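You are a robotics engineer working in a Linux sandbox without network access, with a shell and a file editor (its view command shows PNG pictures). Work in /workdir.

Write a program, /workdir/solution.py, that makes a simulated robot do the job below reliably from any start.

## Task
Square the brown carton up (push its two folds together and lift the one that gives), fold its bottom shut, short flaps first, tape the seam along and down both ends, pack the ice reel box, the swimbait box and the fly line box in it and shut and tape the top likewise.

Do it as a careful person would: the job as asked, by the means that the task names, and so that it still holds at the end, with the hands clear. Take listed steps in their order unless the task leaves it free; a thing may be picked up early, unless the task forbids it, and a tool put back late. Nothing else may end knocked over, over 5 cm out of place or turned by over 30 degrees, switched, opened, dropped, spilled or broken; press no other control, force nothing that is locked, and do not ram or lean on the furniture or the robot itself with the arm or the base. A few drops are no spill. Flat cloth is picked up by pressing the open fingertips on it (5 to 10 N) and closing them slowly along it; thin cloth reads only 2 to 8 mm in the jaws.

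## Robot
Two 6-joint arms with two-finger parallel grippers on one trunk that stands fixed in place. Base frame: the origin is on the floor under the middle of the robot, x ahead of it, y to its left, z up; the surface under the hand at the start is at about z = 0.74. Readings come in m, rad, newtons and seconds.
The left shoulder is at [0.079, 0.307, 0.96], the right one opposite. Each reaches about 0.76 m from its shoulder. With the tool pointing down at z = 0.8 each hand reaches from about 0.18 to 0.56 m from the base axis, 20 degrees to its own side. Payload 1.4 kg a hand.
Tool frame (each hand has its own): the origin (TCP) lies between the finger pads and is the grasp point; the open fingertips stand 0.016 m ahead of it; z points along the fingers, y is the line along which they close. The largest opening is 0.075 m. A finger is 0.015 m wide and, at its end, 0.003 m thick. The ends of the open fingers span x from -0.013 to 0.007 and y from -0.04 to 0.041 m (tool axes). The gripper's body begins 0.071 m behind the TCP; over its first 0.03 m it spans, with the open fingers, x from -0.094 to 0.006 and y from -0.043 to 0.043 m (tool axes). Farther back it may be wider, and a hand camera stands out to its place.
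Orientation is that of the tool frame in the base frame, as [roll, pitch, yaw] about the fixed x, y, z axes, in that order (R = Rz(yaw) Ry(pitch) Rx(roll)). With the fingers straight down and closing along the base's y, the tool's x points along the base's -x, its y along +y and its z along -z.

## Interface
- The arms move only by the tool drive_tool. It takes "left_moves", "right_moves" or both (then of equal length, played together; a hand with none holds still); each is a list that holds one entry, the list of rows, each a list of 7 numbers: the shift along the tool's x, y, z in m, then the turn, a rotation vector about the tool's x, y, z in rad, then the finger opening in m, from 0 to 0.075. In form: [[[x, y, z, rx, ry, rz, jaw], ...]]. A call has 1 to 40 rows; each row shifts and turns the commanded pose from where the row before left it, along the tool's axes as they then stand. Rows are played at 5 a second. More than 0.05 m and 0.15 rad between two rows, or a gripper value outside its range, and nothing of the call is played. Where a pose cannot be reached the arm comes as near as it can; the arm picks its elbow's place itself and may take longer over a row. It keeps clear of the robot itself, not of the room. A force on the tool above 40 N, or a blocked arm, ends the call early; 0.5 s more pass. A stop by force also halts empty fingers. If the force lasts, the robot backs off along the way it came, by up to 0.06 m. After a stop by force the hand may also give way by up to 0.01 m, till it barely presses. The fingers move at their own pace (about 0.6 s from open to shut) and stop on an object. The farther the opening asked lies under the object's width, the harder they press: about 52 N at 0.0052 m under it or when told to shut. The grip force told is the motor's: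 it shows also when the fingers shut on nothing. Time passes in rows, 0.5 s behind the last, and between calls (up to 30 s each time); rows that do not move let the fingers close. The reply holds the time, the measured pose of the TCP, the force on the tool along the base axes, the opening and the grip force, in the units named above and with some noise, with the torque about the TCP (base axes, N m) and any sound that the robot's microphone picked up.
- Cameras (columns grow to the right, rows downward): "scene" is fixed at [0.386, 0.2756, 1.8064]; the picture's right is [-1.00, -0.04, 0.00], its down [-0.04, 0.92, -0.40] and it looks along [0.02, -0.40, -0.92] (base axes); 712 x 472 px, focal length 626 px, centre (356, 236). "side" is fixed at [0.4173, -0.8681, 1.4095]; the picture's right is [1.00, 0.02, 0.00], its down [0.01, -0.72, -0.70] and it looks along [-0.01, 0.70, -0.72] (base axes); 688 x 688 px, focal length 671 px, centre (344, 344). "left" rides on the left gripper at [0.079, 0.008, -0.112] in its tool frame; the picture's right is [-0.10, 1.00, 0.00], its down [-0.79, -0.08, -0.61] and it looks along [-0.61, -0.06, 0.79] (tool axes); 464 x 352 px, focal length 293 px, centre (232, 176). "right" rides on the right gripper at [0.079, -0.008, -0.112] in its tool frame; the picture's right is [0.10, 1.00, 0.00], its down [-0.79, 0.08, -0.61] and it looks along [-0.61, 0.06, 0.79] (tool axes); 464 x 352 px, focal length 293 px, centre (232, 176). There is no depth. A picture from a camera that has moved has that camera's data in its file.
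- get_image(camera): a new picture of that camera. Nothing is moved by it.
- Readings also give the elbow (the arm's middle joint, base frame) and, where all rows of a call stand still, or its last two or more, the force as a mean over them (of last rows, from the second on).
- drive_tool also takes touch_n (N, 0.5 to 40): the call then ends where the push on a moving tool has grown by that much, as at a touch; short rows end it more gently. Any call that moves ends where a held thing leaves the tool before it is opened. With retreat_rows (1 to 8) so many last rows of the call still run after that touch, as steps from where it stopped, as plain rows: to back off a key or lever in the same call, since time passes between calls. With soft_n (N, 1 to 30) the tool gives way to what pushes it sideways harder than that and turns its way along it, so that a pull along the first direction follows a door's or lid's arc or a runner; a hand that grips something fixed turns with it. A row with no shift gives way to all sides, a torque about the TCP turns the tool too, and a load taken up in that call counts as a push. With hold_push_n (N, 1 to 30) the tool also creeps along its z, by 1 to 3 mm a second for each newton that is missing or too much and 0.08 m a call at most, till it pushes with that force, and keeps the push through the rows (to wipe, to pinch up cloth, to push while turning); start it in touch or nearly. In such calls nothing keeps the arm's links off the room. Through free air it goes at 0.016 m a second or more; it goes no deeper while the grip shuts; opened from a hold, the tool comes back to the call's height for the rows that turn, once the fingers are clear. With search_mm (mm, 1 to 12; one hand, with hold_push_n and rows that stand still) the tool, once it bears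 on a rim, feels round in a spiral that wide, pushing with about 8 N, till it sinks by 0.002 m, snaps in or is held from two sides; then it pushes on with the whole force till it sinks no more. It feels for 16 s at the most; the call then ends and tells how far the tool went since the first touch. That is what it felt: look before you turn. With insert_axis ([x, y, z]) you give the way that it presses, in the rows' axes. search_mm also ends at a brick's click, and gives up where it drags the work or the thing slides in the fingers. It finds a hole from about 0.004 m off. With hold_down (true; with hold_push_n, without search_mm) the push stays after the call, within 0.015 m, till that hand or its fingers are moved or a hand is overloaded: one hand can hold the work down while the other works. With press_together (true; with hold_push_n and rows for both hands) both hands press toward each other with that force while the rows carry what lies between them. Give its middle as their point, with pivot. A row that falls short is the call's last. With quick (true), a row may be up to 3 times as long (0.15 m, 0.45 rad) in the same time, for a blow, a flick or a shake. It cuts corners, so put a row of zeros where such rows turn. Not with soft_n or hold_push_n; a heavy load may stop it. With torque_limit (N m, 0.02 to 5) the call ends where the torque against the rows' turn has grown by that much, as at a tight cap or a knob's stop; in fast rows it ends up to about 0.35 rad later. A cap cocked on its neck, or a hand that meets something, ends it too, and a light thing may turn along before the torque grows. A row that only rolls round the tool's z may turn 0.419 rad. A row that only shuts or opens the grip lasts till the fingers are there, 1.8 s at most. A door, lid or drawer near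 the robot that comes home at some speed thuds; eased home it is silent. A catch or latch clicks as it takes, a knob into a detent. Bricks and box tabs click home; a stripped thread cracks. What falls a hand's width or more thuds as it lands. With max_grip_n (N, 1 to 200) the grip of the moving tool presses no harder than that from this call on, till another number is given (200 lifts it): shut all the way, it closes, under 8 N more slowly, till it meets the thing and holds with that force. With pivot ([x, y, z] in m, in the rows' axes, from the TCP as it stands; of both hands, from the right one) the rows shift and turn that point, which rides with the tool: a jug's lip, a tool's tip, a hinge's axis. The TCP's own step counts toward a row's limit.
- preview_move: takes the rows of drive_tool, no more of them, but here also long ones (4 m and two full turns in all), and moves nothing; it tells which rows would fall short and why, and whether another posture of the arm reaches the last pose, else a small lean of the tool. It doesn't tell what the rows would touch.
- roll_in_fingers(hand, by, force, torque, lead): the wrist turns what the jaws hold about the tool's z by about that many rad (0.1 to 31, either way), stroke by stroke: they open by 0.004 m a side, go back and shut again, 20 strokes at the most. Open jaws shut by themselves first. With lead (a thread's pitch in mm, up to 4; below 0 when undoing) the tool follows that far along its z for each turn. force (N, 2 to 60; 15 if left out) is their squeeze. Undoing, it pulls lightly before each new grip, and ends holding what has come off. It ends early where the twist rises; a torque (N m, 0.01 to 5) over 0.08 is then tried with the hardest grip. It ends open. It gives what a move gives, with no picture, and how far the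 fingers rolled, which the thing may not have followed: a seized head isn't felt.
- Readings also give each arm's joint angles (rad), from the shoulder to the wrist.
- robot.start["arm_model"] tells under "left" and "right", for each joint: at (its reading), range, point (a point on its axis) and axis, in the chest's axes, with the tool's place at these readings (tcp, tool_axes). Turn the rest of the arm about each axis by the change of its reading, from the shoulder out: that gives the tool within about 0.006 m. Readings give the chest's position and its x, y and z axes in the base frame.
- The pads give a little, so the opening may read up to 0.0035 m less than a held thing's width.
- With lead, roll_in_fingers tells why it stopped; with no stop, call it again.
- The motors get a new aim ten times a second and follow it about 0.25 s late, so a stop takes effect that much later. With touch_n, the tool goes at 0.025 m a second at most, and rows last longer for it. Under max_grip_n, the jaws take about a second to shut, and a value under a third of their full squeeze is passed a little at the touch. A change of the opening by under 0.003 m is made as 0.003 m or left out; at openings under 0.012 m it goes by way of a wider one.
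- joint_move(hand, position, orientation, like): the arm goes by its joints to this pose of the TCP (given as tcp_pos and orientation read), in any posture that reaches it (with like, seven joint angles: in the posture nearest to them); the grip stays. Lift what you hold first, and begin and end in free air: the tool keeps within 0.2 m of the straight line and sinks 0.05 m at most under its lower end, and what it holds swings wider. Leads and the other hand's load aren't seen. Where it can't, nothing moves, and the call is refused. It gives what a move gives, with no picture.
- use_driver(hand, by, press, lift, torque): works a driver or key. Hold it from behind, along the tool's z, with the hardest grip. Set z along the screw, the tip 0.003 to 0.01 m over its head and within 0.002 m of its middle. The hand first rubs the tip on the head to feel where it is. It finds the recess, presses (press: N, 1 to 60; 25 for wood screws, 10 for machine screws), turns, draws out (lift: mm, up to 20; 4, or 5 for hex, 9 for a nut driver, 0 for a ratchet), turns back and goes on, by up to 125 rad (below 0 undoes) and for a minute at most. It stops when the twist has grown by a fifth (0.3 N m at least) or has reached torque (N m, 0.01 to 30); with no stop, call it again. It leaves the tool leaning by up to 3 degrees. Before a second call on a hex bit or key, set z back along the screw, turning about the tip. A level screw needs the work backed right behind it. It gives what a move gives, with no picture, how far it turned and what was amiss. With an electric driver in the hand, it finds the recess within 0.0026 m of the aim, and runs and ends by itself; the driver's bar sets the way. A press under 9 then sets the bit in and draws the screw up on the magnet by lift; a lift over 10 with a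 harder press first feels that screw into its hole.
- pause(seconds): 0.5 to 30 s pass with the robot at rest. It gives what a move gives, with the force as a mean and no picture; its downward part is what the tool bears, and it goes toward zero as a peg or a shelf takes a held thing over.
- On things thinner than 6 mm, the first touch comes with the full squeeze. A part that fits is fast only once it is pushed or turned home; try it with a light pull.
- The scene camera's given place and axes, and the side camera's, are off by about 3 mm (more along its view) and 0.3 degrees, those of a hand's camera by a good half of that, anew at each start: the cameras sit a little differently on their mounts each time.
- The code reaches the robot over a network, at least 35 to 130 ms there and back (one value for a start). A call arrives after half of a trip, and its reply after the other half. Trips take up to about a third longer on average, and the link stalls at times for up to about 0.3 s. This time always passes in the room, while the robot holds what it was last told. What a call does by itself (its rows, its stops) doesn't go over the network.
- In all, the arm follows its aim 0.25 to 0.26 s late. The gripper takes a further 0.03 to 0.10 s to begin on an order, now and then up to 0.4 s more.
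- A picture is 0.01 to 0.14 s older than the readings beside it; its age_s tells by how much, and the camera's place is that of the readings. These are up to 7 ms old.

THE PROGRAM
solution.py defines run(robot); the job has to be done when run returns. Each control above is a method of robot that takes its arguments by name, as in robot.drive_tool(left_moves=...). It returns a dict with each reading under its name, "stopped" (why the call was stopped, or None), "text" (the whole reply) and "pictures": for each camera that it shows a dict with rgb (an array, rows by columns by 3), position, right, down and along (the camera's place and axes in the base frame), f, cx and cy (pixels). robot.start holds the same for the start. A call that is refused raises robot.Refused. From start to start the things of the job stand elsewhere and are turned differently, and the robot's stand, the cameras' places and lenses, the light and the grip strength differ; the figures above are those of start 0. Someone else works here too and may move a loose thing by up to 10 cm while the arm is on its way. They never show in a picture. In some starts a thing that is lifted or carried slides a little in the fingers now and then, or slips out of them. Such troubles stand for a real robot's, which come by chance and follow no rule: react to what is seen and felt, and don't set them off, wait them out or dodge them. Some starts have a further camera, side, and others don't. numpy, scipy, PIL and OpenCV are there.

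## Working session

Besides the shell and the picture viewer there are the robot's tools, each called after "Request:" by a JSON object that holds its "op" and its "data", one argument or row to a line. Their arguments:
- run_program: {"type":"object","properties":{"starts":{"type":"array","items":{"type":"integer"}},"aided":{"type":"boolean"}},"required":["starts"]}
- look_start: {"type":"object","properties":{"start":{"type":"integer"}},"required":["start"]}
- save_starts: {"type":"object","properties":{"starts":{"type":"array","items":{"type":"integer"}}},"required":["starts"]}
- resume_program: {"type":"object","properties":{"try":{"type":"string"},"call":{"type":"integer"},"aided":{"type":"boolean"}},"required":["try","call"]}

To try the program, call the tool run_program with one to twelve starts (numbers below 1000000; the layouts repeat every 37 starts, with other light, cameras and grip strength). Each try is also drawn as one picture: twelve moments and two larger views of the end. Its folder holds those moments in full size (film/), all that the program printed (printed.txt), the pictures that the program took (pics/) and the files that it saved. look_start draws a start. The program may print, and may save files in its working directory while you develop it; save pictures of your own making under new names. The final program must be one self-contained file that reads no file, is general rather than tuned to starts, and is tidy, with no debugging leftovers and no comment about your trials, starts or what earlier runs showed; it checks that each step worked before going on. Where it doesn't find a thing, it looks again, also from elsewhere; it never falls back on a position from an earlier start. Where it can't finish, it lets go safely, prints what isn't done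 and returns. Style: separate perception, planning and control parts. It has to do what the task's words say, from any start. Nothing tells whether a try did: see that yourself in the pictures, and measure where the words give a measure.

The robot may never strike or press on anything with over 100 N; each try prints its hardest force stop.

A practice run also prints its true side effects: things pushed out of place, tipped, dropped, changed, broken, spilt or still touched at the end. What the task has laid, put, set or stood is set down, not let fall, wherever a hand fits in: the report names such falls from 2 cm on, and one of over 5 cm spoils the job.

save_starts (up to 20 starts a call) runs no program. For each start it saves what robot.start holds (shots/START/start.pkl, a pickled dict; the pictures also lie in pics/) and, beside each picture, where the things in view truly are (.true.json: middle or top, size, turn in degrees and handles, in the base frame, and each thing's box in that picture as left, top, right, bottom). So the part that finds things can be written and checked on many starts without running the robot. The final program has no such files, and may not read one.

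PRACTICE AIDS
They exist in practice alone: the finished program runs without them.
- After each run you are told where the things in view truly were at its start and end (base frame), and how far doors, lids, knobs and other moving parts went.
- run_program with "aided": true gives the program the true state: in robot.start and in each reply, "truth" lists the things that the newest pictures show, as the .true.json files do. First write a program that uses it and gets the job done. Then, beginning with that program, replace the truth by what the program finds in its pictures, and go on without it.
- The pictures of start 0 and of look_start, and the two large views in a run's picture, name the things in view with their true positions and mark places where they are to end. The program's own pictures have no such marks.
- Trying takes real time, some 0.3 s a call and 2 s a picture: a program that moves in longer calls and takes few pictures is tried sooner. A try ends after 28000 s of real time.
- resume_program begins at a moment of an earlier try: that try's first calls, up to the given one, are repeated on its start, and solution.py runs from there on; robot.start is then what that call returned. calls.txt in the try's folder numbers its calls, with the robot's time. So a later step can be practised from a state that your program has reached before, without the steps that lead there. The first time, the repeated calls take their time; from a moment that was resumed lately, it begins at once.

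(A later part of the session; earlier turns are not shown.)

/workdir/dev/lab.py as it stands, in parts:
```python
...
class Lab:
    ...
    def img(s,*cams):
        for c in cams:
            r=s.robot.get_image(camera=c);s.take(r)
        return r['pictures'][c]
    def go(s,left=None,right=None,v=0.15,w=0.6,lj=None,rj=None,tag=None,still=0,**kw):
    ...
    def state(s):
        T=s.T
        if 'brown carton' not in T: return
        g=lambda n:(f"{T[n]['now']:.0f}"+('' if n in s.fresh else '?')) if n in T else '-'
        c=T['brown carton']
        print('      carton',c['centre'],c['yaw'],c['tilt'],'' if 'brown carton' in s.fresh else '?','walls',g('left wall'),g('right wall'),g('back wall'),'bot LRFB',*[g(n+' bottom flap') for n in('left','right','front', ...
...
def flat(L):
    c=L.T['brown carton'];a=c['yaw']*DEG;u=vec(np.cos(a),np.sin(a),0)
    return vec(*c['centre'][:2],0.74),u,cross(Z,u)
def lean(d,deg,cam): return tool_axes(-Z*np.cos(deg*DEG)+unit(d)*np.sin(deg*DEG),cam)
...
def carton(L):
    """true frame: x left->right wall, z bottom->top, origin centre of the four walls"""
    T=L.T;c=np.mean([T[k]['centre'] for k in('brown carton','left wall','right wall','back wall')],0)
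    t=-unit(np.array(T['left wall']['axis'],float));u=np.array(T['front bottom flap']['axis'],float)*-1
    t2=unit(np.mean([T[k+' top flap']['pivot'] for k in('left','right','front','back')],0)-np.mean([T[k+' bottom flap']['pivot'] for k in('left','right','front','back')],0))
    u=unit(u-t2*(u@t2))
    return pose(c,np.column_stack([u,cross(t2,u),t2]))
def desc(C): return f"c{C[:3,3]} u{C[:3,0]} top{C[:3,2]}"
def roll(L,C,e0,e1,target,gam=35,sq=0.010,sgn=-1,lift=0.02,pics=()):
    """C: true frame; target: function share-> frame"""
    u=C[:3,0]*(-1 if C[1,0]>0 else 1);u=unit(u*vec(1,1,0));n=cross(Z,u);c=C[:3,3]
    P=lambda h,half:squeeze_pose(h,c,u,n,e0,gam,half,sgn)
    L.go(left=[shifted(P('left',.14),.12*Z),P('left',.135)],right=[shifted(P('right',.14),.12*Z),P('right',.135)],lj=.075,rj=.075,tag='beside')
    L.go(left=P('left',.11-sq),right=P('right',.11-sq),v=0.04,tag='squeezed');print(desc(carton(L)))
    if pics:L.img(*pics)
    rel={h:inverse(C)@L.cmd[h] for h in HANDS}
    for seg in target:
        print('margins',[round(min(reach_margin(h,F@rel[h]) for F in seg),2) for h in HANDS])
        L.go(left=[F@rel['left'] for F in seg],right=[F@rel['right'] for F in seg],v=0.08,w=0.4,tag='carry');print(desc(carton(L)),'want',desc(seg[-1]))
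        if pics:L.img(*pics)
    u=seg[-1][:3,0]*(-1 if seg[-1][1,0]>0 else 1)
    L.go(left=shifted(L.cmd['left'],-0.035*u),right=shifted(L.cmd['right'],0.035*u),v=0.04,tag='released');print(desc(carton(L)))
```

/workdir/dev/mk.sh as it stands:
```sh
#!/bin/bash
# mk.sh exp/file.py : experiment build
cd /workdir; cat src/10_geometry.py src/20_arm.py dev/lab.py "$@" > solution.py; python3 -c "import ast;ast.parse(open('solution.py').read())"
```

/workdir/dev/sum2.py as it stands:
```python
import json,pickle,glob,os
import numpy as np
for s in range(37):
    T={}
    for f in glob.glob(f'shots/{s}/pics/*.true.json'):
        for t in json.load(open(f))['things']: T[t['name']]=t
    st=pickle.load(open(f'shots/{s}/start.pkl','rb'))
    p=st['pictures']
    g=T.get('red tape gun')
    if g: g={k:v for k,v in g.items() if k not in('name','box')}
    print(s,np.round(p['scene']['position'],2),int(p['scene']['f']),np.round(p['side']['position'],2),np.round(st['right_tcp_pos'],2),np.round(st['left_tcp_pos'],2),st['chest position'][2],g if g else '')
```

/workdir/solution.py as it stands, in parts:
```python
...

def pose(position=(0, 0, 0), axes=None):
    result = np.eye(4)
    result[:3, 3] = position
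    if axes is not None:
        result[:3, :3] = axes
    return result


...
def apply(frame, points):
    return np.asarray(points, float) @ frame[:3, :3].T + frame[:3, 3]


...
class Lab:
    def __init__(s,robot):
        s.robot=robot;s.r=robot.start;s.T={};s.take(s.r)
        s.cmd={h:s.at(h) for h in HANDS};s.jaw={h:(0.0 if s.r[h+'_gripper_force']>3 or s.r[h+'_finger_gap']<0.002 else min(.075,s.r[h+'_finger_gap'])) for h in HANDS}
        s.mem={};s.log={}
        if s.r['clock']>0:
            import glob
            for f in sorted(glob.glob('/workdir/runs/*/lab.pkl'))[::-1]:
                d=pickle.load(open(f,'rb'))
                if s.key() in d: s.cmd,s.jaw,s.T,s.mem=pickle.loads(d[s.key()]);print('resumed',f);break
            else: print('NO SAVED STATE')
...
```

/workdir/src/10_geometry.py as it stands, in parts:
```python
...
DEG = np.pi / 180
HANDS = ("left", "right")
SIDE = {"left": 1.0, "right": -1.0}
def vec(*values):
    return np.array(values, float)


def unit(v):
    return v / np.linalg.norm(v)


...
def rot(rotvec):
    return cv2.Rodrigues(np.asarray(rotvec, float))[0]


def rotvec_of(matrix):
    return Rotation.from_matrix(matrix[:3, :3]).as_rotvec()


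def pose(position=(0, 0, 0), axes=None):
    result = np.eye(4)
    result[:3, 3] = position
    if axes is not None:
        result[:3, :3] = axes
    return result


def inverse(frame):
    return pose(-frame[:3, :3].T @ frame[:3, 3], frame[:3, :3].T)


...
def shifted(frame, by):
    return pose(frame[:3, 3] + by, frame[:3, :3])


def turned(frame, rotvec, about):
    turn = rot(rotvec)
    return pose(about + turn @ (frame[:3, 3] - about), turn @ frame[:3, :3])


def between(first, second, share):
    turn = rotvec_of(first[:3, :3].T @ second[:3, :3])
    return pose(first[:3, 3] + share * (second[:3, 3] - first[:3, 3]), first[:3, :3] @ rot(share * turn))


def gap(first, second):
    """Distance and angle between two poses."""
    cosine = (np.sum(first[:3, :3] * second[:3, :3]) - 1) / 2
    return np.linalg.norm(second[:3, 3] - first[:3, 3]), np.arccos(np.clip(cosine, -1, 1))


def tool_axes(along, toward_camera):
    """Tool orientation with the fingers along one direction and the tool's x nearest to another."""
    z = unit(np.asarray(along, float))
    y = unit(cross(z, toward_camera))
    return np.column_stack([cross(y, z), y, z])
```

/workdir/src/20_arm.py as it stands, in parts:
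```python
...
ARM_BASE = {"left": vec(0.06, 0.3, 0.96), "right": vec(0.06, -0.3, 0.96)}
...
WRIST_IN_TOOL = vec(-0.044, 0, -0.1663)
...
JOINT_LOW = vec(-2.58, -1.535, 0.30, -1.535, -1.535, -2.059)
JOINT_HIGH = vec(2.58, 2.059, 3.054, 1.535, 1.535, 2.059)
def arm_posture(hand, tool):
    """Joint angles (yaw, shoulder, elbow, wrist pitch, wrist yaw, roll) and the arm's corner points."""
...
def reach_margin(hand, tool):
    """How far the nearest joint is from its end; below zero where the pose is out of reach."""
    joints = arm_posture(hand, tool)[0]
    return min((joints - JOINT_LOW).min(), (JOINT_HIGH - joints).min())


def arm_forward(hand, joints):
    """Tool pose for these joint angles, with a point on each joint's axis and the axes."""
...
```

Request:
{"op": "run_program", "data": {
  "starts": [5]
}}

```text
start 5: the program ran to its end; ended at 13 s after 13 calls; force stops 0; side effects: none; picture: runs/015_start5/film.png
truly, at the start (base frame, m): brown carton middle [0.411, -0.037, 0.742], turned -76.0 degrees; ice reel box middle [0.404, 0.22, 0.76], turned -75.0 degrees; brown carton inside top [0.367, -0.048, 0.818], turned -76.0 degrees; swimbait box middle [0.392, 0.356, 0.755], turned 152.0 degrees; fly line box middle [0.561, 0.262, 0.757], turned 23.0 degrees; brown carton left bottom flap middle [0.32, -0.024, 0.748], turned to 0.0 degrees (shut 90.0, open 0.0); brown carton front bottom flap middle [0.325, -0.059, 0.742], turned to 0.0 degrees (shut 90.0, open 0.0); brown carton left wall middle [0.402, -0.003, 0.748], turned to 2.0 degrees (shut 90.0, open 0.0); brown carton back bottom flap middle [0.362, -0.205, 0.751], turned to 0.0 degrees (shut 90.0, open 0.0); brown carton left top flap middle [0.484, 0.018,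 0.748], turned to 0.0 degrees (shut 90.0, open 0.0); brown carton back wall middle [0.448, -0.183, 0.751], turned to 178.0 degrees (shut 90.0, open 0.0); brown carton right bottom flap middle [0.374, -0.238, 0.744], turned to -0.0 degrees (shut 90.0, open 0.0); brown carton front top flap middle [0.497, -0.015, 0.742], turned to 0.0 degrees (shut 90.0, open 0.0); brown carton right wall middle [0.456, -0.217, 0.744], turned to 2.0 degrees (shut 90.0, open 0.0); brown carton back top flap middle [0.534, -0.161, 0.751], turned to 0.0 degrees (shut 90.0, open 0.0); brown carton right top flap middle [0.539, -0.196, 0.744], turned to -0.0 degrees (shut 90.0, open 0.0)
truly, at the end (base frame, m): brown carton middle [0.411, -0.037, 0.742], turned -76.0 degrees; ice reel box middle [0.404, 0.22, 0.76], turned -75.0 degrees; brown carton inside top [0.367, -0.048, 0.818], turned -76.0 degrees; swimbait box middle [0.392, 0.356, 0.755], turned 152.0 degrees; fly line box middle [0.561, 0.262, 0.757], turned 23.0 degrees; brown carton back wall middle [0.448, -0.183, 0.751], turned to 178.0 degrees (shut 90.0, open 0.0); brown carton back top flap middle [0.534, -0.161, 0.751], turned to 0.0 degrees (shut 90.0, open 0.0); brown carton right wall middle [0.456, -0.217, 0.744], turned to 2.0 degrees (shut 90.0, open 0.0); brown carton back bottom flap middle [0.362, -0.205, 0.751], turned to 0.0 degrees (shut 90.0, open 0.0); brown carton left wall middle [0.402, -0.003, 0.748], turned to 2.0 degrees (shut 90.0, open 0.0); brown carton right top flap middle [0.539, -0.196, 0.744], turned to -0.0 degrees (shut 90.0, open 0.0); brown carton front top flap middle [0.497, -0.015, 0.742], turned to 0.0 degrees (shut 90.0, open 0.0); brown carton left top flap middle [0.484, 0.018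, 0.748], turned to 0.0 degrees (shut 90.0, open 0.0); brown carton right bottom flap middle [0.374, -0.238, 0.744], turned to -0.0 degrees (shut 90.0, open 0.0); brown carton front bottom flap middle [0.325, -0.059, 0.742], turned to 0.0 degrees (shut 90.0, open 0.0); brown carton left bottom flap middle [0.32, -0.024, 0.748], turned to 0.0 degrees (shut 90.0, open 0.0)
truly, parts that move: brown carton left bottom flap turns from 90 (shut) to 0 (open) degrees: 0 at the start, 0 to 0 on the way, 0 at the end; brown carton front bottom flap turns from 90 (shut) to 0 (open) degrees: 0 at the start, 0 to 0 on the way, 0 at the end; brown carton left wall turns from 90 (shut) to 0 (open) degrees: 2 at the start, 2 to 2 on the way, 2 at the end; brown carton back bottom flap turns from 90 (shut) to 0 (open) degrees: 0 at the start, 0 to 0 on the way, 0 at the end; brown carton left top flap turns from 90 (shut) to 0 (open) degrees: 0 at the start, 0 to 0 on the way, 0 at the end; brown carton back wall turns from 90 (shut) to 0 (open) degrees: 178 at the start, 178 to 178 on the way, 178 at the end; brown carton right bottom flap turns from 90 (shut) to 0 (open) degrees: -0 at the start, -0 to -0 on the way, -0 at the end; brown carton front top flap turns from 90 (shut) to 0 (open) degrees: 0 at the start, 0 to 0 on the way, 0 at the end
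[1.022 0.133 1.493]
0.8176242893266636
0.9996286412469404
```

```bash
cd /workdir; cat > dev/handview.py <<'EOF'
import sys,pickle;sys.path.insert(0,'/workdir')
from solution import *
out=pickle.load(open('/workdir/runs/015_start5/m1.pkl','rb'));ims=[]
def proj(p,P):
    d=P-np.array(p['position']);z=d@np.array(p['along']);return np.stack([p['cx']+p['f']*(d@np.array(p['right']))/z,p['cy']+p['f']*(d@np.array(p['down']))/z],-1)
for k,(p,T,Tl,j) in enumerate(out):
    S=2.5
    zs=np.arange(0.05,-0.27,-0.001/S);ws=np.arange(-0.14,0.14,0.001/S)
    A,B=np.meshgrid(ws,zs)
    P=np.stack([A,0*A,B],-1) if k<2 else np.stack([0*A-.03,A,B],-1)
    uv=proj(p,apply(T,P)).astype(np.float32)
    im=cv2.remap(np.ascontiguousarray(np.array(p['rgb'])[...,::-1]),uv[...,0],uv[...,1],cv2.INTER_CUBIC)
    im=(255*(im/255.)**0.55).astype(np.uint8)
    for w in np.arange(-0.14,0.141,0.02):
        x=int((w+.14)*1000*S);cv2.line(im,(x,0),(x,im.shape[0]),(0,255,255) if abs(w)<1e-6 else (0,160,0),1);cv2.putText(im,f'{w*1000:.0f}',(x+2,12),0,.4,(0,0,255))
    for z in np.arange(0.04,-0.27,-0.02):
        y=int((.05-z)*1000*S);cv2.line(im,(0,y),(im.shape[1],y),(0,255,255) if abs(z)<1e-6 else (0,160,0),1);cv2.putText(im,f'{z*1000:.0f}',(2,y-2),0,.4,(0,0,255))
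    ims.append(im)
cv2.imwrite('/workdir/v/a.jpg',np.vstack([np.hstack(ims[:2]),np.hstack(ims[2:])]))
EOF
python3 dev/handview.py
```

```text
(no output)
```

View /workdir/v/a.jpg

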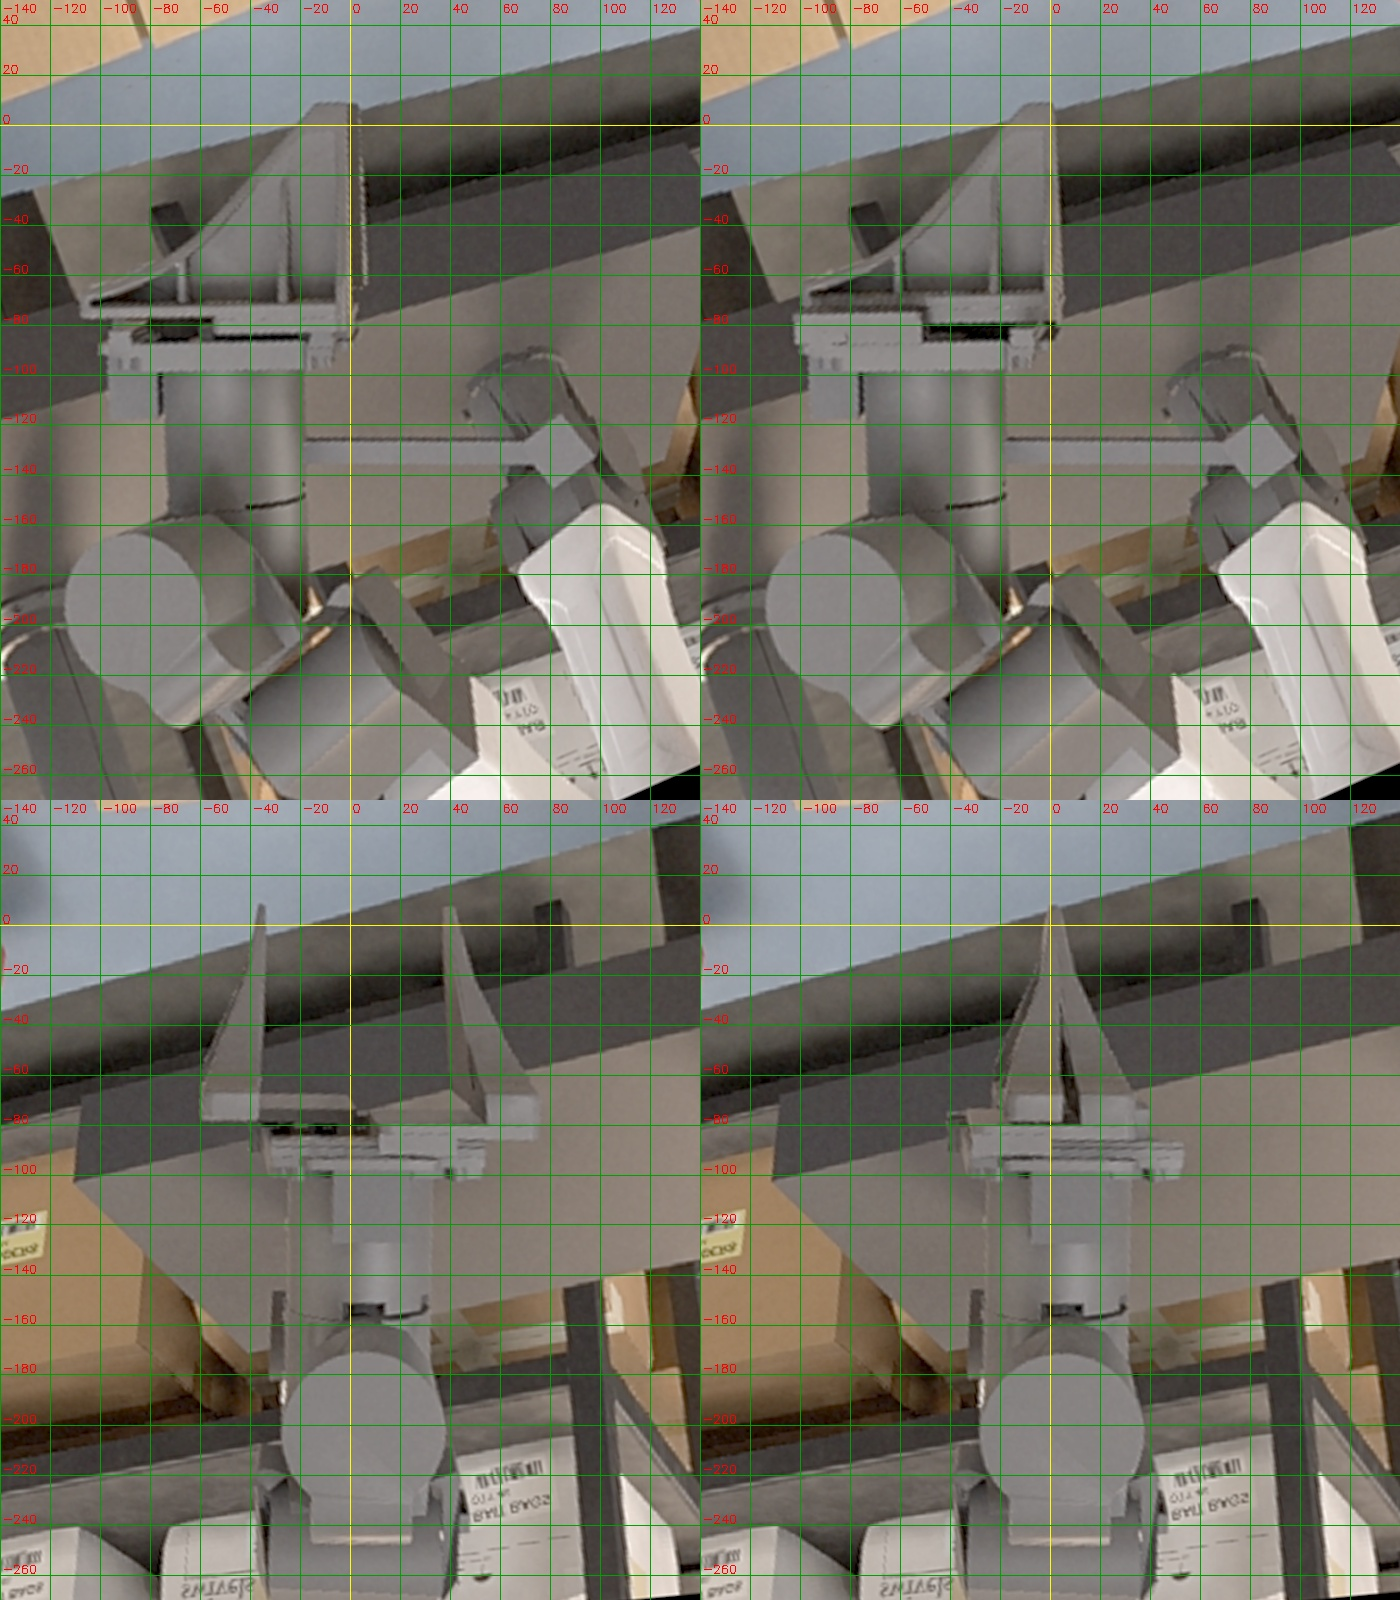

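```bash
cd /workdir; cat > /tmp/p.py <<'EOF'
import json,numpy as np,pickle
from scipy.optimize import least_squares as ls
p=pickle.load(open('/workdir/runs/015_start5/m1.pkl','rb'))[0][0]
def proj(P):
    d=P-np.array(p['position']);z=d@np.array(p['along']);return np.array([p['cx']+p['f']*(d@np.array(p['right']))/z,p['cy']+p['f']*(d@np.array(p['down']))/z])
s=688/500
r=ls(lambda v:np.r_[proj(np.array([v[0],v[1],v[2]]))-np.array([467,178])*s,proj(np.array([v[0],-v[1],v[2]]))-np.array([52,143])*s,proj(np.array([v[0],v[1],v[3]]))-np.array([463,203])*s,proj(np.array([0.06,-.3,v[2]]))-np.array([123,122])*s],[.15,.38,.9,.85]);print(r.x,r.fun)
print({k:v for k,v in p.items() if k!='rgb'})
EOF
python3 /tmp/p.py; python3 dev/sum2.py | head -40
```

```text
[0.15749944 0.43692552 0.85205218 0.79544944] [ 2.10498539  2.99578972 -1.60643243 -2.5574976  -3.94933565 -1.52788847
  4.33916972  0.01084559]
{'position': array([1.0217, 0.1334, 1.4931]), 'right': array([-0.1539,  0.9881,  0.    ]), 'down': array([ 0.7128,  0.111 , -0.6926]), 'along': array([-0.6843, -0.1066, -0.7214]), 'f': 709.5, 'cx': 344.0, 'cy': 344.0, 'age_s': 0.047}
0 [0.39 0.28 1.81] 625 [ 0.42 -0.87  1.41] [ 0.29 -0.26  0.95] [0.3  0.4  0.95] 0.96 
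1 [ 0.05 -0.87  1.16] 648 [ 1.04 -0.04  1.52] [ 0.37 -0.25  0.95] [0.33 0.08 0.95] 0.96 
2 [ 0.03 -0.85  1.25] 648 [0.99 0.13 1.35] [ 0.33 -0.21  0.95] [0.27 0.02 0.95] 0.9601 
3 [ 0.29 -0.11  1.74] 624 [ 0.2  -0.81  1.74] [ 0.27 -0.06  0.98] [0.35 0.27 0.95] 0.96 
4 [ 0.15 -0.96  1.07] 608 [-0.27 -1.36  1.75] [ 0.33 -0.32  0.98] [0.27 0.01 0.95] 0.96 
5 [ 0.07 -0.76  1.07] 648 [1.02 0.13 1.49] [ 0.27 -0.04  0.95] [0.36 0.24 0.95] 0.9601 
6 [ 0.04 -0.8   1.13] 648 [0.08 0.62 1.38] [ 0.36 -0.16  0.95] [0.26 0.08 1.02] 0.96 
7 [ 0.34 -0.97  1.09] 617 [ 0.03 -1.28  2.03] [ 0.36 -0.31  0.95] [0.31 0.38 0.95] 0.9599 {'centre': [0.364, -0.596, 0.769], 'size': [0.307, 0.125, 0.058], 'yaw': 10.0, 'tilt': 0, 'foot_top_z': [0.74, 0.798], 'handles': [[0.275, -0.629, 0.769]]}
8 [-0.34 -0.96  1.23] 648 [0.1  0.68 1.97] [ 0.36 -0.25  0.98] [0.36 0.47 0.95] 0.96 {'centre': [0.514, -0.546, 0.769], 'size': [0.307, 0.125, 0.058], 'yaw': 10.0, 'tilt': 0, 'foot_top_z': [0.74, 0.798], 'handles': [[0.425, -0.579, 0.769]]}
9 [0.29 0.71 1.15] 648 [ 0.17 -0.56  1.53] [ 0.31 -0.12  0.99] [0.31 0.12 0.95] 0.9602 
10 [ 0.18 -0.14  2.07] 648 [-0.14 -1.    1.49] [ 0.36 -0.23  0.95] [0.32 0.09 0.95] 0.96 {'centre': [0.464, -0.546, 0.769], 'size': [0.307, 0.125, 0.058], 'yaw': 10.0, 'tilt': 0, 'foot_top_z': [0.74, 0.798], 'handles': [[0.375, -0.579, 0.769]]}
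11 [0.1  0.77 1.14] 640 [ 0.11 -0.58  1.49] [ 0.32 -0.1   0.95] [0.28 0.18 1.01] 0.9599 
12 [-0.16 -0.73  1.19] 581 [-0.38 -1.17  1.89] [ 0.36 -0.36  0.95] [0.3  0.39 1.  ] 0.96 {'centre': [0.514, -0.596, 0.769], 'size': [0.307, 0.125, 0.058], 'yaw': 10.0, 'tilt': 0, 'foot_top_z': [0.74, 0.798], 'handles': [[0.425, -0.629, 0.769]]}
13 [ 0.07 -0.88  1.17] 645 [ 1.01 -0.02  1.38] [ 0.36 -0.17  0.95] [0.31 0.12 0.97] 0.96 
14 [-0.05  0.06  2.02] 648 [ 0.33 -0.66  1.45] [ 0.31 -0.11  0.95] [0.36 0.17 0.95] 0.9599 
15 [0.33 0.19 1.83] 567 [ 0.25 -0.65  1.45] [ 0.32 -0.08  0.95] [0.24 0.48 1.  ] 0.9601 {'centre': [0.414, -0.446, 0.769], 'size': [0.307, 0.125, 0.058], 'yaw': 10.0, 'tilt': 0, 'foot_top_z': [0.74, 0.798], 'handles': [[0.325, -0.479, 0.769]]}
16 [ 0.01 -1.15  1.16] 648 [ 0.34 -0.72  1.47] [ 0.35 -0.18  0.95] [0.27 0.45 0.99] 0.9599 
17 [ 0.12 -0.9   1.09] 625 [1.15 0.17 1.81] [ 0.35 -0.18  0.95] [0.32 0.09 0.95] 0.9599 
18 [0.1  1.11 1.24] 648 [0.94 0.07 1.55] [ 0.27 -0.04  0.99] [0.32 0.29 0.99] 0.96 
19 [ 0.08 -0.66  1.07] 648 [ 0.27 -0.77  1.75] [ 0.27 -0.06  0.97] [0.34 0.21 0.95] 0.9599 
20 [0.27 0.34 1.7 ] 553 [-0.1   1.17  1.92] [ 0.27 -0.06  0.95] [0.32 0.23 0.95] 0.96 {'centre': [0.414, -0.396, 0.769], 'size': [0.307, 0.125, 0.058], 'yaw': 10.0, 'tilt': 0, 'foot_top_z': [0.74, 0.798], 'handles': [[0.325, -0.429, 0.769]]}
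21 [ 0.03 -0.87  1.24] 648 [ 0.06 -1.41  1.89] [ 0.32 -0.23  0.95] [0.37 0.46 0.95] 0.9601 {'centre': [0.464, -0.546, 0.769], 'size': [0.307, 0.125, 0.058], 'yaw': 10.0, 'tilt': 0, 'foot_top_z': [0.74, 0.798], 'handles': [[0.375, -0.579, 0.769]]}
22 [ 0.02 -0.74  1.26] 648 [0.81 0.35 1.61] [ 0.36 -0.16  0.95] [0.37 0.22 0.95] 0.96 
23 [-0.11  0.93  1.39] 648 [ 0.08 -0.85  1.76] [ 0.32 -0.1   0.95] [0.3  0.16 0.99] 0.9599 
24 [ 0.66 -0.01  1.77] 524 [-0.13  0.45  1.93] [ 0.31 -0.13  1.  ] [0.29 0.17 1.  ] 0.9599 {'centre': [0.464, -0.446, 0.769], 'size': [0.307, 0.125, 0.058], 'yaw': 10.0, 'tilt': 0, 'foot_top_z': [0.74, 0.798], 'handles': [[0.375, -0.479, 0.769]]}
25 [ 0.12 -0.02  1.71] 460 [0.18 0.64 1.34] [ 0.36 -0.17  0.95] [0.3  0.14 1.  ] 0.9598 {'centre': [0.414, -0.496, 0.769], 'size': [0.307, 0.125, 0.058], 'yaw': 10.0, 'tilt': 0, 'foot_top_z': [0.74, 0.798], 'handles': [[0.325, -0.529, 0.769]]}
26 [0.07 0.65 1.17] 605 [ 0.12 -0.72  1.48] [ 0.32 -0.24  1.02] [0.32 0.09 0.95] 0.9599 
27 [ 0.06 -0.86  1.21] 648 [ 0.73 -0.67  1.42] [ 0.33 -0.21  0.98] [0.32 0.08 0.95] 0.9602 
28 [0.03 0.1  1.73] 561 [0.87 0.29 1.56] [ 0.27 -0.03  0.95] [0.31 0.25 0.95] 0.9601 {'centre': [0.414, -0.396, 0.769], 'size': [0.307, 0.125, 0.058], 'yaw': 10.0, 'tilt': 0, 'foot_top_z': [0.74, 0.798], 'handles': [[0.325, -0.429, 0.769]]}
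29 [ 0.05 -0.75  1.26] 648 [-0.11 -1.55  2.34] [ 0.33 -0.22  0.95] [0.36 0.48 0.95] 0.9601 
30 [ 0.04 -1.14  1.35] 648 [0.86 0.4  1.4 ] [ 0.36 -0.17  0.95] [0.27 0.06 1.  ] 0.96 
31 [ 0.5  -0.06  2.05] 648 [0.19 0.77 1.56] [ 0.31 -0.25  0.99] [ 0.27 -0.01  0.95] 0.9602 {'centre': [0.364, -0.596, 0.769], 'size': [0.307, 0.125, 0.058], 'yaw': 10.0, 'tilt': 0, 'foot_top_z': [0.74, 0.798], 'handles': [[0.275, -0.629, 0.769]]}
32 [ 0.08 -0.94  1.21] 586 [0.15 0.54 1.69] [ 0.32 -0.23  0.98] [0.3  0.4  0.95] 0.96 
33 [-0.05 -0.67  1.22] 648 [0.2  0.56 1.67] [ 0.26 -0.08  1.  ] [0.32 0.53 0.95] 0.96 
34 [ 0.1  -0.81  1.23] 622 [-0.22  0.44  1.44] [ 0.28 -0.18  1.01] [0.36 0.48 0.95] 0.9599 
35 [-0.12 -0.76  1.12] 648 [ 0.11 -1.09  1.61] [ 0.38 -0.29  0.95] [0.27 0.06 1.01] 0.9601 {'centre': [0.464, -0.596, 0.769], 'size': [0.307, 0.125, 0.058], 'yaw': 10.0, 'tilt': 0, 'foot_top_z': [0.74, 0.798], 'handles': [[0.375, -0.629, 0.769]]}
36 [ 0.   -0.74  1.07] 648 [ 0.23 -0.86  1.76] [ 0.32 -0.11  0.95] [0.35 0.18 0.95] 0.96 
```

```bash
cd /workdir; cat >> /tmp/p.py <<'EOF'
q=pickle.load(open('/workdir/shots/0/start.pkl','rb'))['pictures']['side']
def pj(p,P):
    d=np.array(P)-np.array(p['position']);z=d@np.array(p['along']);return np.array([p['cx']+p['f']*(d@np.array(p['right']))/z,p['cy']+p['f']*(d@np.array(p['down']))/z])
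r=ls(lambda v:np.r_[pj(p,[v[0],v[1],v[2]])-np.array([467,178])*s,pj(p,[v[0],-v[1],v[2]])-np.array([52,143])*s,pj(p,[v[0],v[1],v[3]])-np.array([463,203])*s,pj(q,[v[0],v[1],v[2]])-[195,57],pj(q,[v[0],-v[1],v[2]])-[108,403],pj(q,[v[0],-v[1],v[3]])-[110,441]],[.15,.38,.9,.85]);print(r.x,r.fun)
import glob
for k in range(37):
    T={}
    for f in glob.glob(f'/workdir/shots/{k}/pics/*.true.json'):
        d=json.load(open(f))
        for t in (d if isinstance(d,list) else d.get('things',d)): T[t['name']]=t
    g=lambda n:(f"{T[n]['centre'][0]:.2f},{T[n]['centre'][1]:+.2f},{T[n]['yaw']:4.0f}" if n in T else '-'*15)
    print(f'{k:2}',*[g(n)+' |' for n in('brown carton','ice reel box','swimbait box','fly line box','red tape gun')],[n for n in T if 'carton' not in n and 'box' not in n and 'gun' not in n])
EOF
python3 /tmp/p.py | tail -39
```

```text
[0.15259342 0.43144596 0.85691395 0.79761925] [-1.25766059 -2.15151471  2.14257272 -6.64107296 -7.69956185 -5.11735095
 24.61829657  2.83811131 -9.02461507  5.4367946   2.95346986  0.86250988]
 0 0.42,-0.24, -97 | 0.65,+0.13,-164 | 0.50,+0.06, -95 | 0.34,-0.01,  53 | --------------- | []
 1 0.39,-0.16, -74 | 0.38,+0.04, 133 | 0.36,+0.17,  70 | 0.56,+0.13,  63 | --------------- | []
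 2 0.33,-0.19, -59 | 0.36,+0.14,-146 | 0.22,+0.11, -65 | 0.56,+0.12,-133 | --------------- | []
 3 0.52,-0.02,-105 | 0.39,+0.24,  14 | 0.55,+0.29,-155 | 0.74,+0.19, 152 | --------------- | []
 4 0.34,-0.23, -72 | 0.28,-0.03, 180 | 0.41,+0.17, -56 | 0.45,+0.01, 175 | --------------- | []
 5 0.41,-0.04, -76 | 0.40,+0.22, -75 | 0.39,+0.36, 152 | 0.56,+0.26,  23 | --------------- | []
 6 0.51,-0.08, -70 | 0.39,+0.12, -17 | 0.48,+0.26, 169 | 0.65,+0.12,-174 | --------------- | []
 7 --------------- | 0.28,+0.12,  81 | 0.39,+0.06, -91 | 0.48,+0.01,  31 | 0.36,-0.60,  10 | []
 8 0.55,-0.21, -93 | 0.38,+0.04, 153 | 0.53,+0.08, 137 | 0.67,+0.12, 119 | 0.51,-0.55,  10 | []
 9 0.48,-0.10,-111 | 0.34,+0.18,-136 | 0.46,+0.14, -95 | 0.59,+0.09, -47 | --------------- | []
10 --------------- | 0.40,+0.04, 149 | 0.58,+0.13, -10 | 0.53,+0.01,  15 | 0.46,-0.55,  10 | []
11 0.39,-0.03,-102 | 0.51,+0.22, -69 | 0.32,+0.27,-179 | 0.60,+0.15, 104 | --------------- | []
12 --------------- | 0.44,-0.02,  14 | 0.47,+0.07, 161 | 0.66,-0.05,   0 | 0.51,-0.60,  10 | []
13 0.28,-0.10, -73 | 0.21,+0.13,-167 | 0.32,+0.16, 105 | 0.43,+0.23, -36 | --------------- | []
14 0.37,-0.06, -92 | 0.55,+0.24, -57 | 0.43,+0.18,  68 | 0.56,+0.12,   0 | --------------- | []
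15 --------------- | 0.46,+0.12, -85 | 0.46,+0.29,-173 | 0.56,+0.19,-163 | 0.41,-0.45,  10 | []
16 --------------- | 0.50,+0.07, -73 | 0.62,+0.07, -47 | 0.57,+0.24,-104 | --------------- | []
17 0.31,-0.11, -69 | 0.28,+0.11, 175 | 0.32,+0.25, -82 | 0.44,+0.11, 125 | --------------- | []
18 0.49,+0.07,-106 | 0.32,+0.18,-147 | 0.49,+0.28,-155 | 0.64,+0.22,-172 | --------------- | []
19 --------------- | 0.39,+0.25, -47 | 0.50,+0.20,-113 | 0.62,+0.19, 130 | --------------- | []
20 0.45,-0.04, -69 | 0.36,+0.32,  58 | 0.40,+0.19, 105 | 0.54,+0.21, 125 | 0.41,-0.40,  10 | []
21 --------------- | 0.36,+0.14, -50 | 0.52,+0.12, -87 | 0.60,-0.00, 175 | 0.46,-0.55,  10 | []
22 0.39,-0.06, -68 | 0.41,+0.16, -82 | 0.60,+0.14,-114 | 0.53,+0.31, -68 | --------------- | []
23 0.44,-0.10, -90 | 0.36,+0.19,  97 | 0.57,+0.23,  -9 | 0.59,+0.12, 122 | --------------- | []
24 0.41,-0.07, -98 | 0.43,+0.13, 173 | 0.52,+0.30, 167 | 0.59,+0.11, -52 | 0.46,-0.45,  10 | []
25 0.33,-0.09, -71 | 0.38,+0.11,-167 | 0.55,+0.14,  85 | 0.41,+0.23,-142 | 0.41,-0.50,  10 | []
26 0.41,-0.18,-101 | 0.31,+0.17,  73 | 0.26,-0.04,-105 | 0.53,+0.07,  28 | --------------- | []
27 0.35,-0.18, -71 | 0.30,+0.08, 117 | 0.46,+0.06,  52 | 0.41,+0.21,-147 | --------------- | []
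28 0.31,-0.01, -86 | 0.36,+0.25, -10 | 0.58,+0.22, -98 | 0.47,+0.29,  97 | 0.41,-0.40,  10 | []
29 --------------- | 0.40,+0.06,-111 | 0.57,+0.14,  -4 | 0.66,+0.00, 163 | --------------- | []
30 0.42,-0.14, -68 | 0.37,+0.04,-176 | 0.33,+0.15, 127 | 0.55,+0.11, 106 | --------------- | []
31 0.33,-0.20, -74 | 0.23,+0.03,-143 | 0.34,+0.03,-101 | 0.45,+0.04, -77 | 0.36,-0.60,  10 | []
32 0.30,-0.19, -76 | 0.26,+0.11, -31 | 0.44,+0.03, -17 | 0.39,+0.14, -99 | --------------- | []
33 0.41,-0.09, -74 | 0.36,+0.17, 144 | 0.47,+0.17, -87 | 0.58,+0.17,-174 | --------------- | []
34 0.46,-0.18, -80 | 0.44,+0.04, -73 | 0.54,+0.19, 119 | 0.69,+0.13,  84 | --------------- | []
35 --------------- | 0.44,-0.01,-160 | 0.51,+0.14,-147 | 0.57,+0.01,  54 | 0.46,-0.60,  10 | []
36 0.43,-0.06, -75 | 0.42,+0.19,-138 | 0.61,+0.11,  31 | 0.63,+0.25, 118 | --------------- | []
```

```bash
cd /workdir
cat > src/25_clearance.py <<'EOF'
# ----------------------------------------------------------------------------------------------
# Planning: clearance and free paths. Arms are sets of balls, obstacles are blocks
# ----------------------------------------------------------------------------------------------

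TABLE = 0.74
OPEN = 0.075
FINGER_BALLS = np.array(
    [(x, 0.002, 0.012, 0.004) for x in (-0.009, 0.001)]
    + [(x, 0.003, -0.002, 0.005) for x in (-0.018, -0.008, 0.001)]
    + [(x, 0.005, -0.02, 0.007) for x in (-0.031, -0.016, -0.001)]
    + [(x, 0.008, -0.04, 0.009) for x in (-0.05, -0.027, -0.004)]
    + [(x, 0.011, -0.064, 0.012) for x in (-0.09, -0.062, -0.034, -0.006)])
PALM_BALLS = np.array(
    [(x, y, -0.083, 0.016) for x in (-0.082, -0.044, -0.008) for y in (-0.03, 0, 0.03)]
    + [(-0.044, 0, -0.11, 0.031), (-0.044, 0, -0.14, 0.031), (-0.085, 0, -0.11, 0.018)]
    + [(x, 0, -0.123, 0.009) for x in (0, 0.02, 0.04, 0.06)] + [(0.085, 0, -0.123, 0.018)])


class Block:
    """A box-shaped obstacle."""

    def __init__(self, frame, size):
        self.frame, self.half = frame, np.asarray(size, float) / 2

    def distance(self, points):
        beyond = np.abs((points - self.frame[:3, 3]) @ self.frame[:3, :3]) - self.half
        return np.linalg.norm(np.maximum(beyond, 0), axis=-1) + np.minimum(beyond.max(axis=-1), 0)

    def balls(self, spacing=0.035):
        """Balls that fill the box, for when it is carried."""
        radius = min(self.half.min(), spacing / 2)
        ticks = [np.linspace(radius - h, h - radius, int(np.ceil(2 * (h - radius) / spacing)) + 1) for h in self.half]
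        points = np.stack(np.meshgrid(*ticks), axis=-1).reshape(-1, 3)
        return np.column_stack([apply(self.frame, points), np.full(len(points), radius)])


TABLE_BLOCK = Block(pose((0.6, 0, TABLE - 0.05)), (1.0, 2.4, 0.1))
TRUNK = [Block(pose((0, 0, 0.83)), (0.32, 0.88, 0.07)), Block(pose((-0.02, 0, 1.3)), (0.09, 0.09, 1.0))]


def moved_balls(frame, balls):
    return np.column_stack([apply(frame, balls[:, :3]), balls[:, 3]])


def finger_balls(opening):
    one = FINGER_BALLS + (0, opening / 2, 0, 0)
    return np.vstack([one, one * (1, -1, 1, 1)])


def body_balls(hand, tool):
    """The hand behind the fingers, the wrist and the arm."""
    joints, (shoulder, elbow, wrist, centre) = arm_posture(hand, tool)
    pitch = joints[1:4].sum()
    motor = centre + 0.035 * (np.sin(pitch) * Z - np.cos(pitch) * vec(np.cos(joints[0]), np.sin(joints[0]), 0))
    links = [(*centre, 0.036), (*motor, 0.036), (*wrist, 0.045), (*elbow, 0.05)]
    links += [(*(wrist + share * (elbow - wrist)), 0.04) for share in (0.2, 0.4, 0.6, 0.8)]
    links += [(*(elbow + share * (shoulder - elbow)), 0.04) for share in (0.25, 0.5, 0.75)]
    return np.vstack([moved_balls(tool, PALM_BALLS), links])


def arm_balls(hand, tool, opening, load=None):
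    balls = finger_balls(opening) if load is None else np.vstack([finger_balls(opening), load])
    return np.vstack([moved_balls(tool, balls), body_balls(hand, tool)])


def clearance(balls, blocks):
    return min([(block.distance(balls[:, :3]) - balls[:, 3]).min() for block in blocks], default=1.0)


def spacing(first, second):
    """Smallest gap between two sets of balls."""
    return (np.linalg.norm(first[:, None, :3] - second[:, :3], axis=-1) - first[:, None, 3] - second[:, 3]).min()


def joint_line(start, end, step=0.04):
    count = int(np.ceil(np.abs((end - start) * (1, 1, 1, 0.6, 0.5, 0.4)).max() / step)) + 1
    return np.linspace(start, end, count + 1)[1:]


def free_path(hand, start, goal, room, wanted=0.025, attempts=600):
    """Tool poses along a way by the joints that keeps room(tool) over the wanted clearance, or None.

    Close to either end the way may be as tight as that end is.
    """
    ends = [np.clip(arm_posture(hand, tool)[0], JOINT_LOW + 0.02, JOINT_HIGH - 0.02) for tool in (start, goal)]
    tight = [(tool, room(tool) - 0.002) for tool in (start, goal)]

    def is_free(joints):
        tool = arm_forward(hand, joints)[0]
        need = min([wanted] + [least + 0.15 * max(gap(tool, end)[0] - 0.01, 0) for end, least in tight])
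        return room(tool) >= need and apply(tool, WRIST_IN_TOOL)[:2] @ unit(vec(np.cos(joints[0]), np.sin(joints[0]))) \
            > ARM_BASE[hand][:2] @ vec(np.cos(joints[0]), np.sin(joints[0])) + 0.08

    def is_open(first, second):
        return all(is_free(joints) for joints in joint_line(first, second))

    random = np.random.default_rng(0)
    trees = [[[end]] for end in ends]
    way = ends if is_open(*ends) else None
    for attempt in range(attempts):
        if way is not None:
            break
        grown, other = trees[attempt % 2], trees[1 - attempt % 2]
        branch = grown[random.integers(len(grown))]
        joints = np.clip(branch[-1] + random.normal(size=6) * random.choice([0.1, 0.25, 0.5]) - (0, 0.1, 0.05, 0, 0, 0),
                         JOINT_LOW + 0.08, JOINT_HIGH - 0.08)
        if is_free(joints) and is_open(branch[-1], joints):
            grown.append(branch + [joints])
            for twig in sorted(other, key=lambda b: np.linalg.norm(b[-1] - joints))[:2]:
                if way is None and is_open(joints, twig[-1]):
                    way = (grown[-1] + twig[::-1])[::1 - 2 * (attempt % 2)]
    if way is None:
        return None
    path, at = [], 0
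    while at < len(way) - 1:
        to = next(k for k in range(len(way) - 1, at, -1) if k == at + 1 or is_open(way[at], way[k]))
        path += [arm_forward(hand, joints)[0] for joints in joint_line(way[at], way[to])]
        at = to
    return path + [goal]


EOF
sed -i 's#src/20_arm.py dev#src/20_arm.py src/25_clearance.py dev#' dev/mk.sh
cat >> dev/lab.py <<'EOF'
def yawed(c,deg): return pose(c,rot(Z*deg*DEG))
def things(L,skip=()):
    B=[TABLE_BLOCK]+TRUNK
    for k,t in L.T.items():
        if ('box' in k or 'gun' in k) and k not in skip and t.get('tilt',0)<20 and t['centre'][2]<0.79: B.append(Block(yawed(t['centre'],t['yaw']),t['size']))
    if 'carton' not in skip and 'left wall' in L.T:
        if L.T['left wall']['now']>40: B.append(Block(carton(L),(.23,.165,.25)))
        else: o,u,n=flat(L);B.append(Block(pose(o+.075*u,np.column_stack([u,n,Z])),(.37,.25,.026)))
    if 'leaf' in L.mem: B.append(L.mem['leaf'])
    return B
def other(h): return HANDS[1-HANDS.index(h)]
def travel(L,h,T,jaw=None,skip=(),load=None,**kw):
    if jaw is not None: L.jaw[h]=jaw
    B=things(L,skip);ob=arm_balls(other(h),L.cmd[other(h)],L.jaw[other(h)])
    def room(t):
        b=arm_balls(h,t,L.jaw[h],load);return min(clearance(b,B),spacing(b,ob)-0.03)
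    if reach_margin(h,T)<0.02: print('GOAL MARGIN',h,reach_margin(h,T))
    P=free_path(h,L.cmd[h],T,room)
    if P is None: raise SystemExit(f'no path {h} {room(L.cmd[h])} {room(T)}')
    return L.go(**{h:P},**{'v':0.22,'w':0.7,**kw})
EOF
cat > exp/p1.py <<'EOF'
def run(robot):
    L=Lab(robot);rg=np.random.default_rng(1);out=[]
    def rows(a,b):
        d=inverse(a)@b;return [float(x) for x in(*d[:3,3],*rotvec_of(d),.075)]
    n=0
    while n<70:
        T={}
        for h in HANDS:
            al=unit(vec(0.2,-SIDE[h]*.6,-0.7)+rg.normal(size=3)*.5);T[h]=pose(vec(.40,SIDE[h]*.05,.98)+rg.normal(size=3)*.05,tool_axes(al,-X+rg.normal(size=3)))
        if min(reach_margin(h,T[h]) for h in HANDS)<.2:continue
        sp=spacing(*[arm_balls(h,T[h],.075) for h in HANDS])
        if not 0<sp<0.13:continue
        ok=True;ss=[]
        for s in np.linspace(0,1,12):
            P={h:between(L.cmd[h],T[h],s) for h in HANDS}
            ok&=min(reach_margin(h,P[h]) for h in HANDS)>.1;ss.append(spacing(*[arm_balls(h,P[h],.075) for h in HANDS]))
        if not ok or min(ss)<sp:continue
        n+=1
        r=robot.preview_move(left_moves=[[rows(L.cmd['left'],T['left'])]],right_moves=[[rows(L.cmd['right'],T['right'])]])
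        out.append((sp,T,r['text']))
    pickle.dump(out,open('p1.pkl','wb'))
EOF
dev/mk.sh exp/p1.py
```

```text
(no output)
```

Request:
{"op": "run_program", "data": {
  "starts": [0],
  "aided": true
}}

```text
start 0: the program ran to its end; ended at 5 s after 70 calls; force stops 0; side effects: none; picture: runs/016_start0/film.png
truly, at the start (base frame, m): brown carton middle [0.421, -0.241, 0.742], turned -97.0 degrees; ice reel box middle [0.646, 0.127, 0.76], turned -164.0 degrees; brown carton inside top [0.376, -0.236, 0.818], turned -97.0 degrees; swimbait box middle [0.503, 0.061, 0.755], turned -95.0 degrees; fly line box middle [0.344, -0.005, 0.757], turned 53.0 degrees; brown carton front bottom flap middle [0.332, -0.231, 0.742], turned to 0.0 degrees (shut 90.0, open 0.0); brown carton left bottom flap middle [0.34, -0.196, 0.748], turned to 0.0 degrees (shut 90.0, open 0.0); brown carton back bottom flap middle [0.315, -0.38, 0.751], turned to 0.0 degrees (shut 90.0, open 0.0); brown carton left wall middle [0.425, -0.206, 0.748], turned to 2.0 degrees (shut 90.0, open 0.0); brown carton right bottom flap middle [0.314, -0.415, 0.744], turned to -0.0 degrees (shut 90.0, open 0.0); brown carton back wall middle [0.403, -0.39, 0.751], turned to 178.0 degrees (shut 90.0, open 0.0); brown carton right wall middle [0.399, -0.425, 0.744], turned to 2.0 degrees (shut 90.0, open 0.0); brown carton left top flap middle [0.509, -0.216, 0.748], turned to 0.0 degrees (shut 90.0, open 0.0); brown carton front top flap middle [0.509, -0.252, 0.742], turned to 0.0 degrees (shut 90.0, open 0.0); brown carton back top flap middle [0.491, -0.401, 0.751], turned to 0.0 degrees (shut 90.0, open 0.0); brown carton right top flap middle [0.483, -0.435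, 0.744], turned to -0.0 degrees (shut 90.0, open 0.0)
truly, at the end (base frame, m): brown carton middle [0.421, -0.241, 0.742], turned -97.0 degrees; ice reel box middle [0.646, 0.127, 0.76], turned -164.0 degrees; brown carton inside top [0.376, -0.236, 0.818], turned -97.0 degrees; swimbait box middle [0.503, 0.061, 0.755], turned -95.0 degrees; fly line box middle [0.344, -0.005, 0.757], turned 53.0 degrees; brown carton front bottom flap middle [0.332, -0.231, 0.742], turned to 0.0 degrees (shut 90.0, open 0.0); brown carton left bottom flap middle [0.34, -0.196, 0.748], turned to 0.0 degrees (shut 90.0, open 0.0); brown carton back bottom flap middle [0.315, -0.38, 0.751], turned to 0.0 degrees (shut 90.0, open 0.0); brown carton left wall middle [0.425, -0.206, 0.748], turned to 2.0 degrees (shut 90.0, open 0.0); brown carton right bottom flap middle [0.314, -0.415, 0.744], turned to -0.0 degrees (shut 90.0, open 0.0); brown carton back wall middle [0.403, -0.39, 0.751], turned to 178.0 degrees (shut 90.0, open 0.0); brown carton right wall middle [0.399, -0.425, 0.744], turned to 2.0 degrees (shut 90.0, open 0.0); brown carton left top flap middle [0.509, -0.216, 0.748], turned to 0.0 degrees (shut 90.0, open 0.0); brown carton front top flap middle [0.509, -0.252, 0.742], turned to 0.0 degrees (shut 90.0, open 0.0); brown carton back top flap middle [0.491, -0.401, 0.751], turned to 0.0 degrees (shut 90.0, open 0.0); brown carton right top flap middle [0.483, -0.435, 0.744], turned to -0.0 degrees (shut 90.0, open 0.0)
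truly, parts that move: brown carton front bottom flap turns from 90 (shut) to 0 (open) degrees: 0 at the start, 0 to 0 on the way, 0 at the end; brown carton left bottom flap turns from 90 (shut) to 0 (open) degrees: 0 at the start, 0 to 0 on the way, 0 at the end; brown carton back bottom flap turns from 90 (shut) to 0 (open) degrees: 0 at the start, 0 to 0 on the way, 0 at the end; brown carton left wall turns from 90 (shut) to 0 (open) degrees: 2 at the start, 2 to 2 on the way, 2 at the end; brown carton right bottom flap turns from 90 (shut) to 0 (open) degrees: -0 at the start, -0 to -0 on the way, -0 at the end; brown carton back wall turns from 90 (shut) to 0 (open) degrees: 178 at the start, 178 to 178 on the way, 178 at the end; brown carton right wall turns from 90 (shut) to 0 (open) degrees: 2 at the start, 2 to 2 on the way, 2 at the end; brown carton left top flap turns from 90 (shut) to 0 (open) degrees: 0 at the start, 0 to 0 on the way, 0 at the end
```

```bash
cd /workdir; python3 -c "
import pickle,glob
o=pickle.load(open(glob.glob('runs/*/p1.pkl')[-1],'rb'))
o.sort(key=lambda a:a[0])
print(o[0][2]);print(o[-1][2])
print(' '.join(f'{a[0]*1000:.0f}'+('X' if 'other arm' in a[2] else '?' if 'short' in a[2] else '') for a in o))"
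```

```text
every row is in reach
every row is in reach
2 3 4 7 10 11 12 16 23 23 24 26 29 32 35 39 41 41 41 42 42 43 43 43 44 45 47 48 48 48 50 51 52 53 53 59 59 61 61 62 62 64 66 67 69 72 74 75 79 83 84 84 89 90 90 93 94 96 102 105 105 106 111 114 115 124 124 127 128 128
```

```bash
cd /workdir; python3 - <<'EOF'
s=open('dev/lab.py').read()
s=s.replace("""    L.go(left=[shifted(P('left',.14),.12*Z),P('left',.135)],right=[shifted(P('right',.14),.12*Z),P('right',.135)],lj=.075,rj=.075,tag='beside')
""","""    for h in HANDS: travel(L,h,P(h,.145),.075)
""")
open('dev/lab.py','w').write(s)
EOF
cat > exp/r1.py <<'EOF'
def run(robot):
    L=Lab(robot);L.img('side');L.state();C=carton(L);print(desc(C))
    u=unit(C[:3,0]*vec(1,1,0));c=C[:3,3]
    def F(s,z):
        T=turned(C,-u*s*90*DEG,c);T=turned(T,Z*s*(-15*DEG),c)
        return pose(vec(c[0]+s*(0.39-c[0]),c[1]+s*(-.03-c[1]),z),T[:3,:3])
    segs=[[F(0,0.87)],[F(s,0.74+0.16) for s in(.15,.3,.5)],[F(s,0.74+0.15) for s in(.65,.8,1)],[F(1,0.74+0.124)]]
    roll(L,C,25,115,segs,pics=('side',))
    L.img('side','scene')
    for h in HANDS: travel(L,h,pose(vec(.3,SIDE[h]*.3,.98),lean(X,0,-X)))
    L.img('side','scene');L.state()
EOF
dev/mk.sh exp/r1.py
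```

```text
(no output)
```

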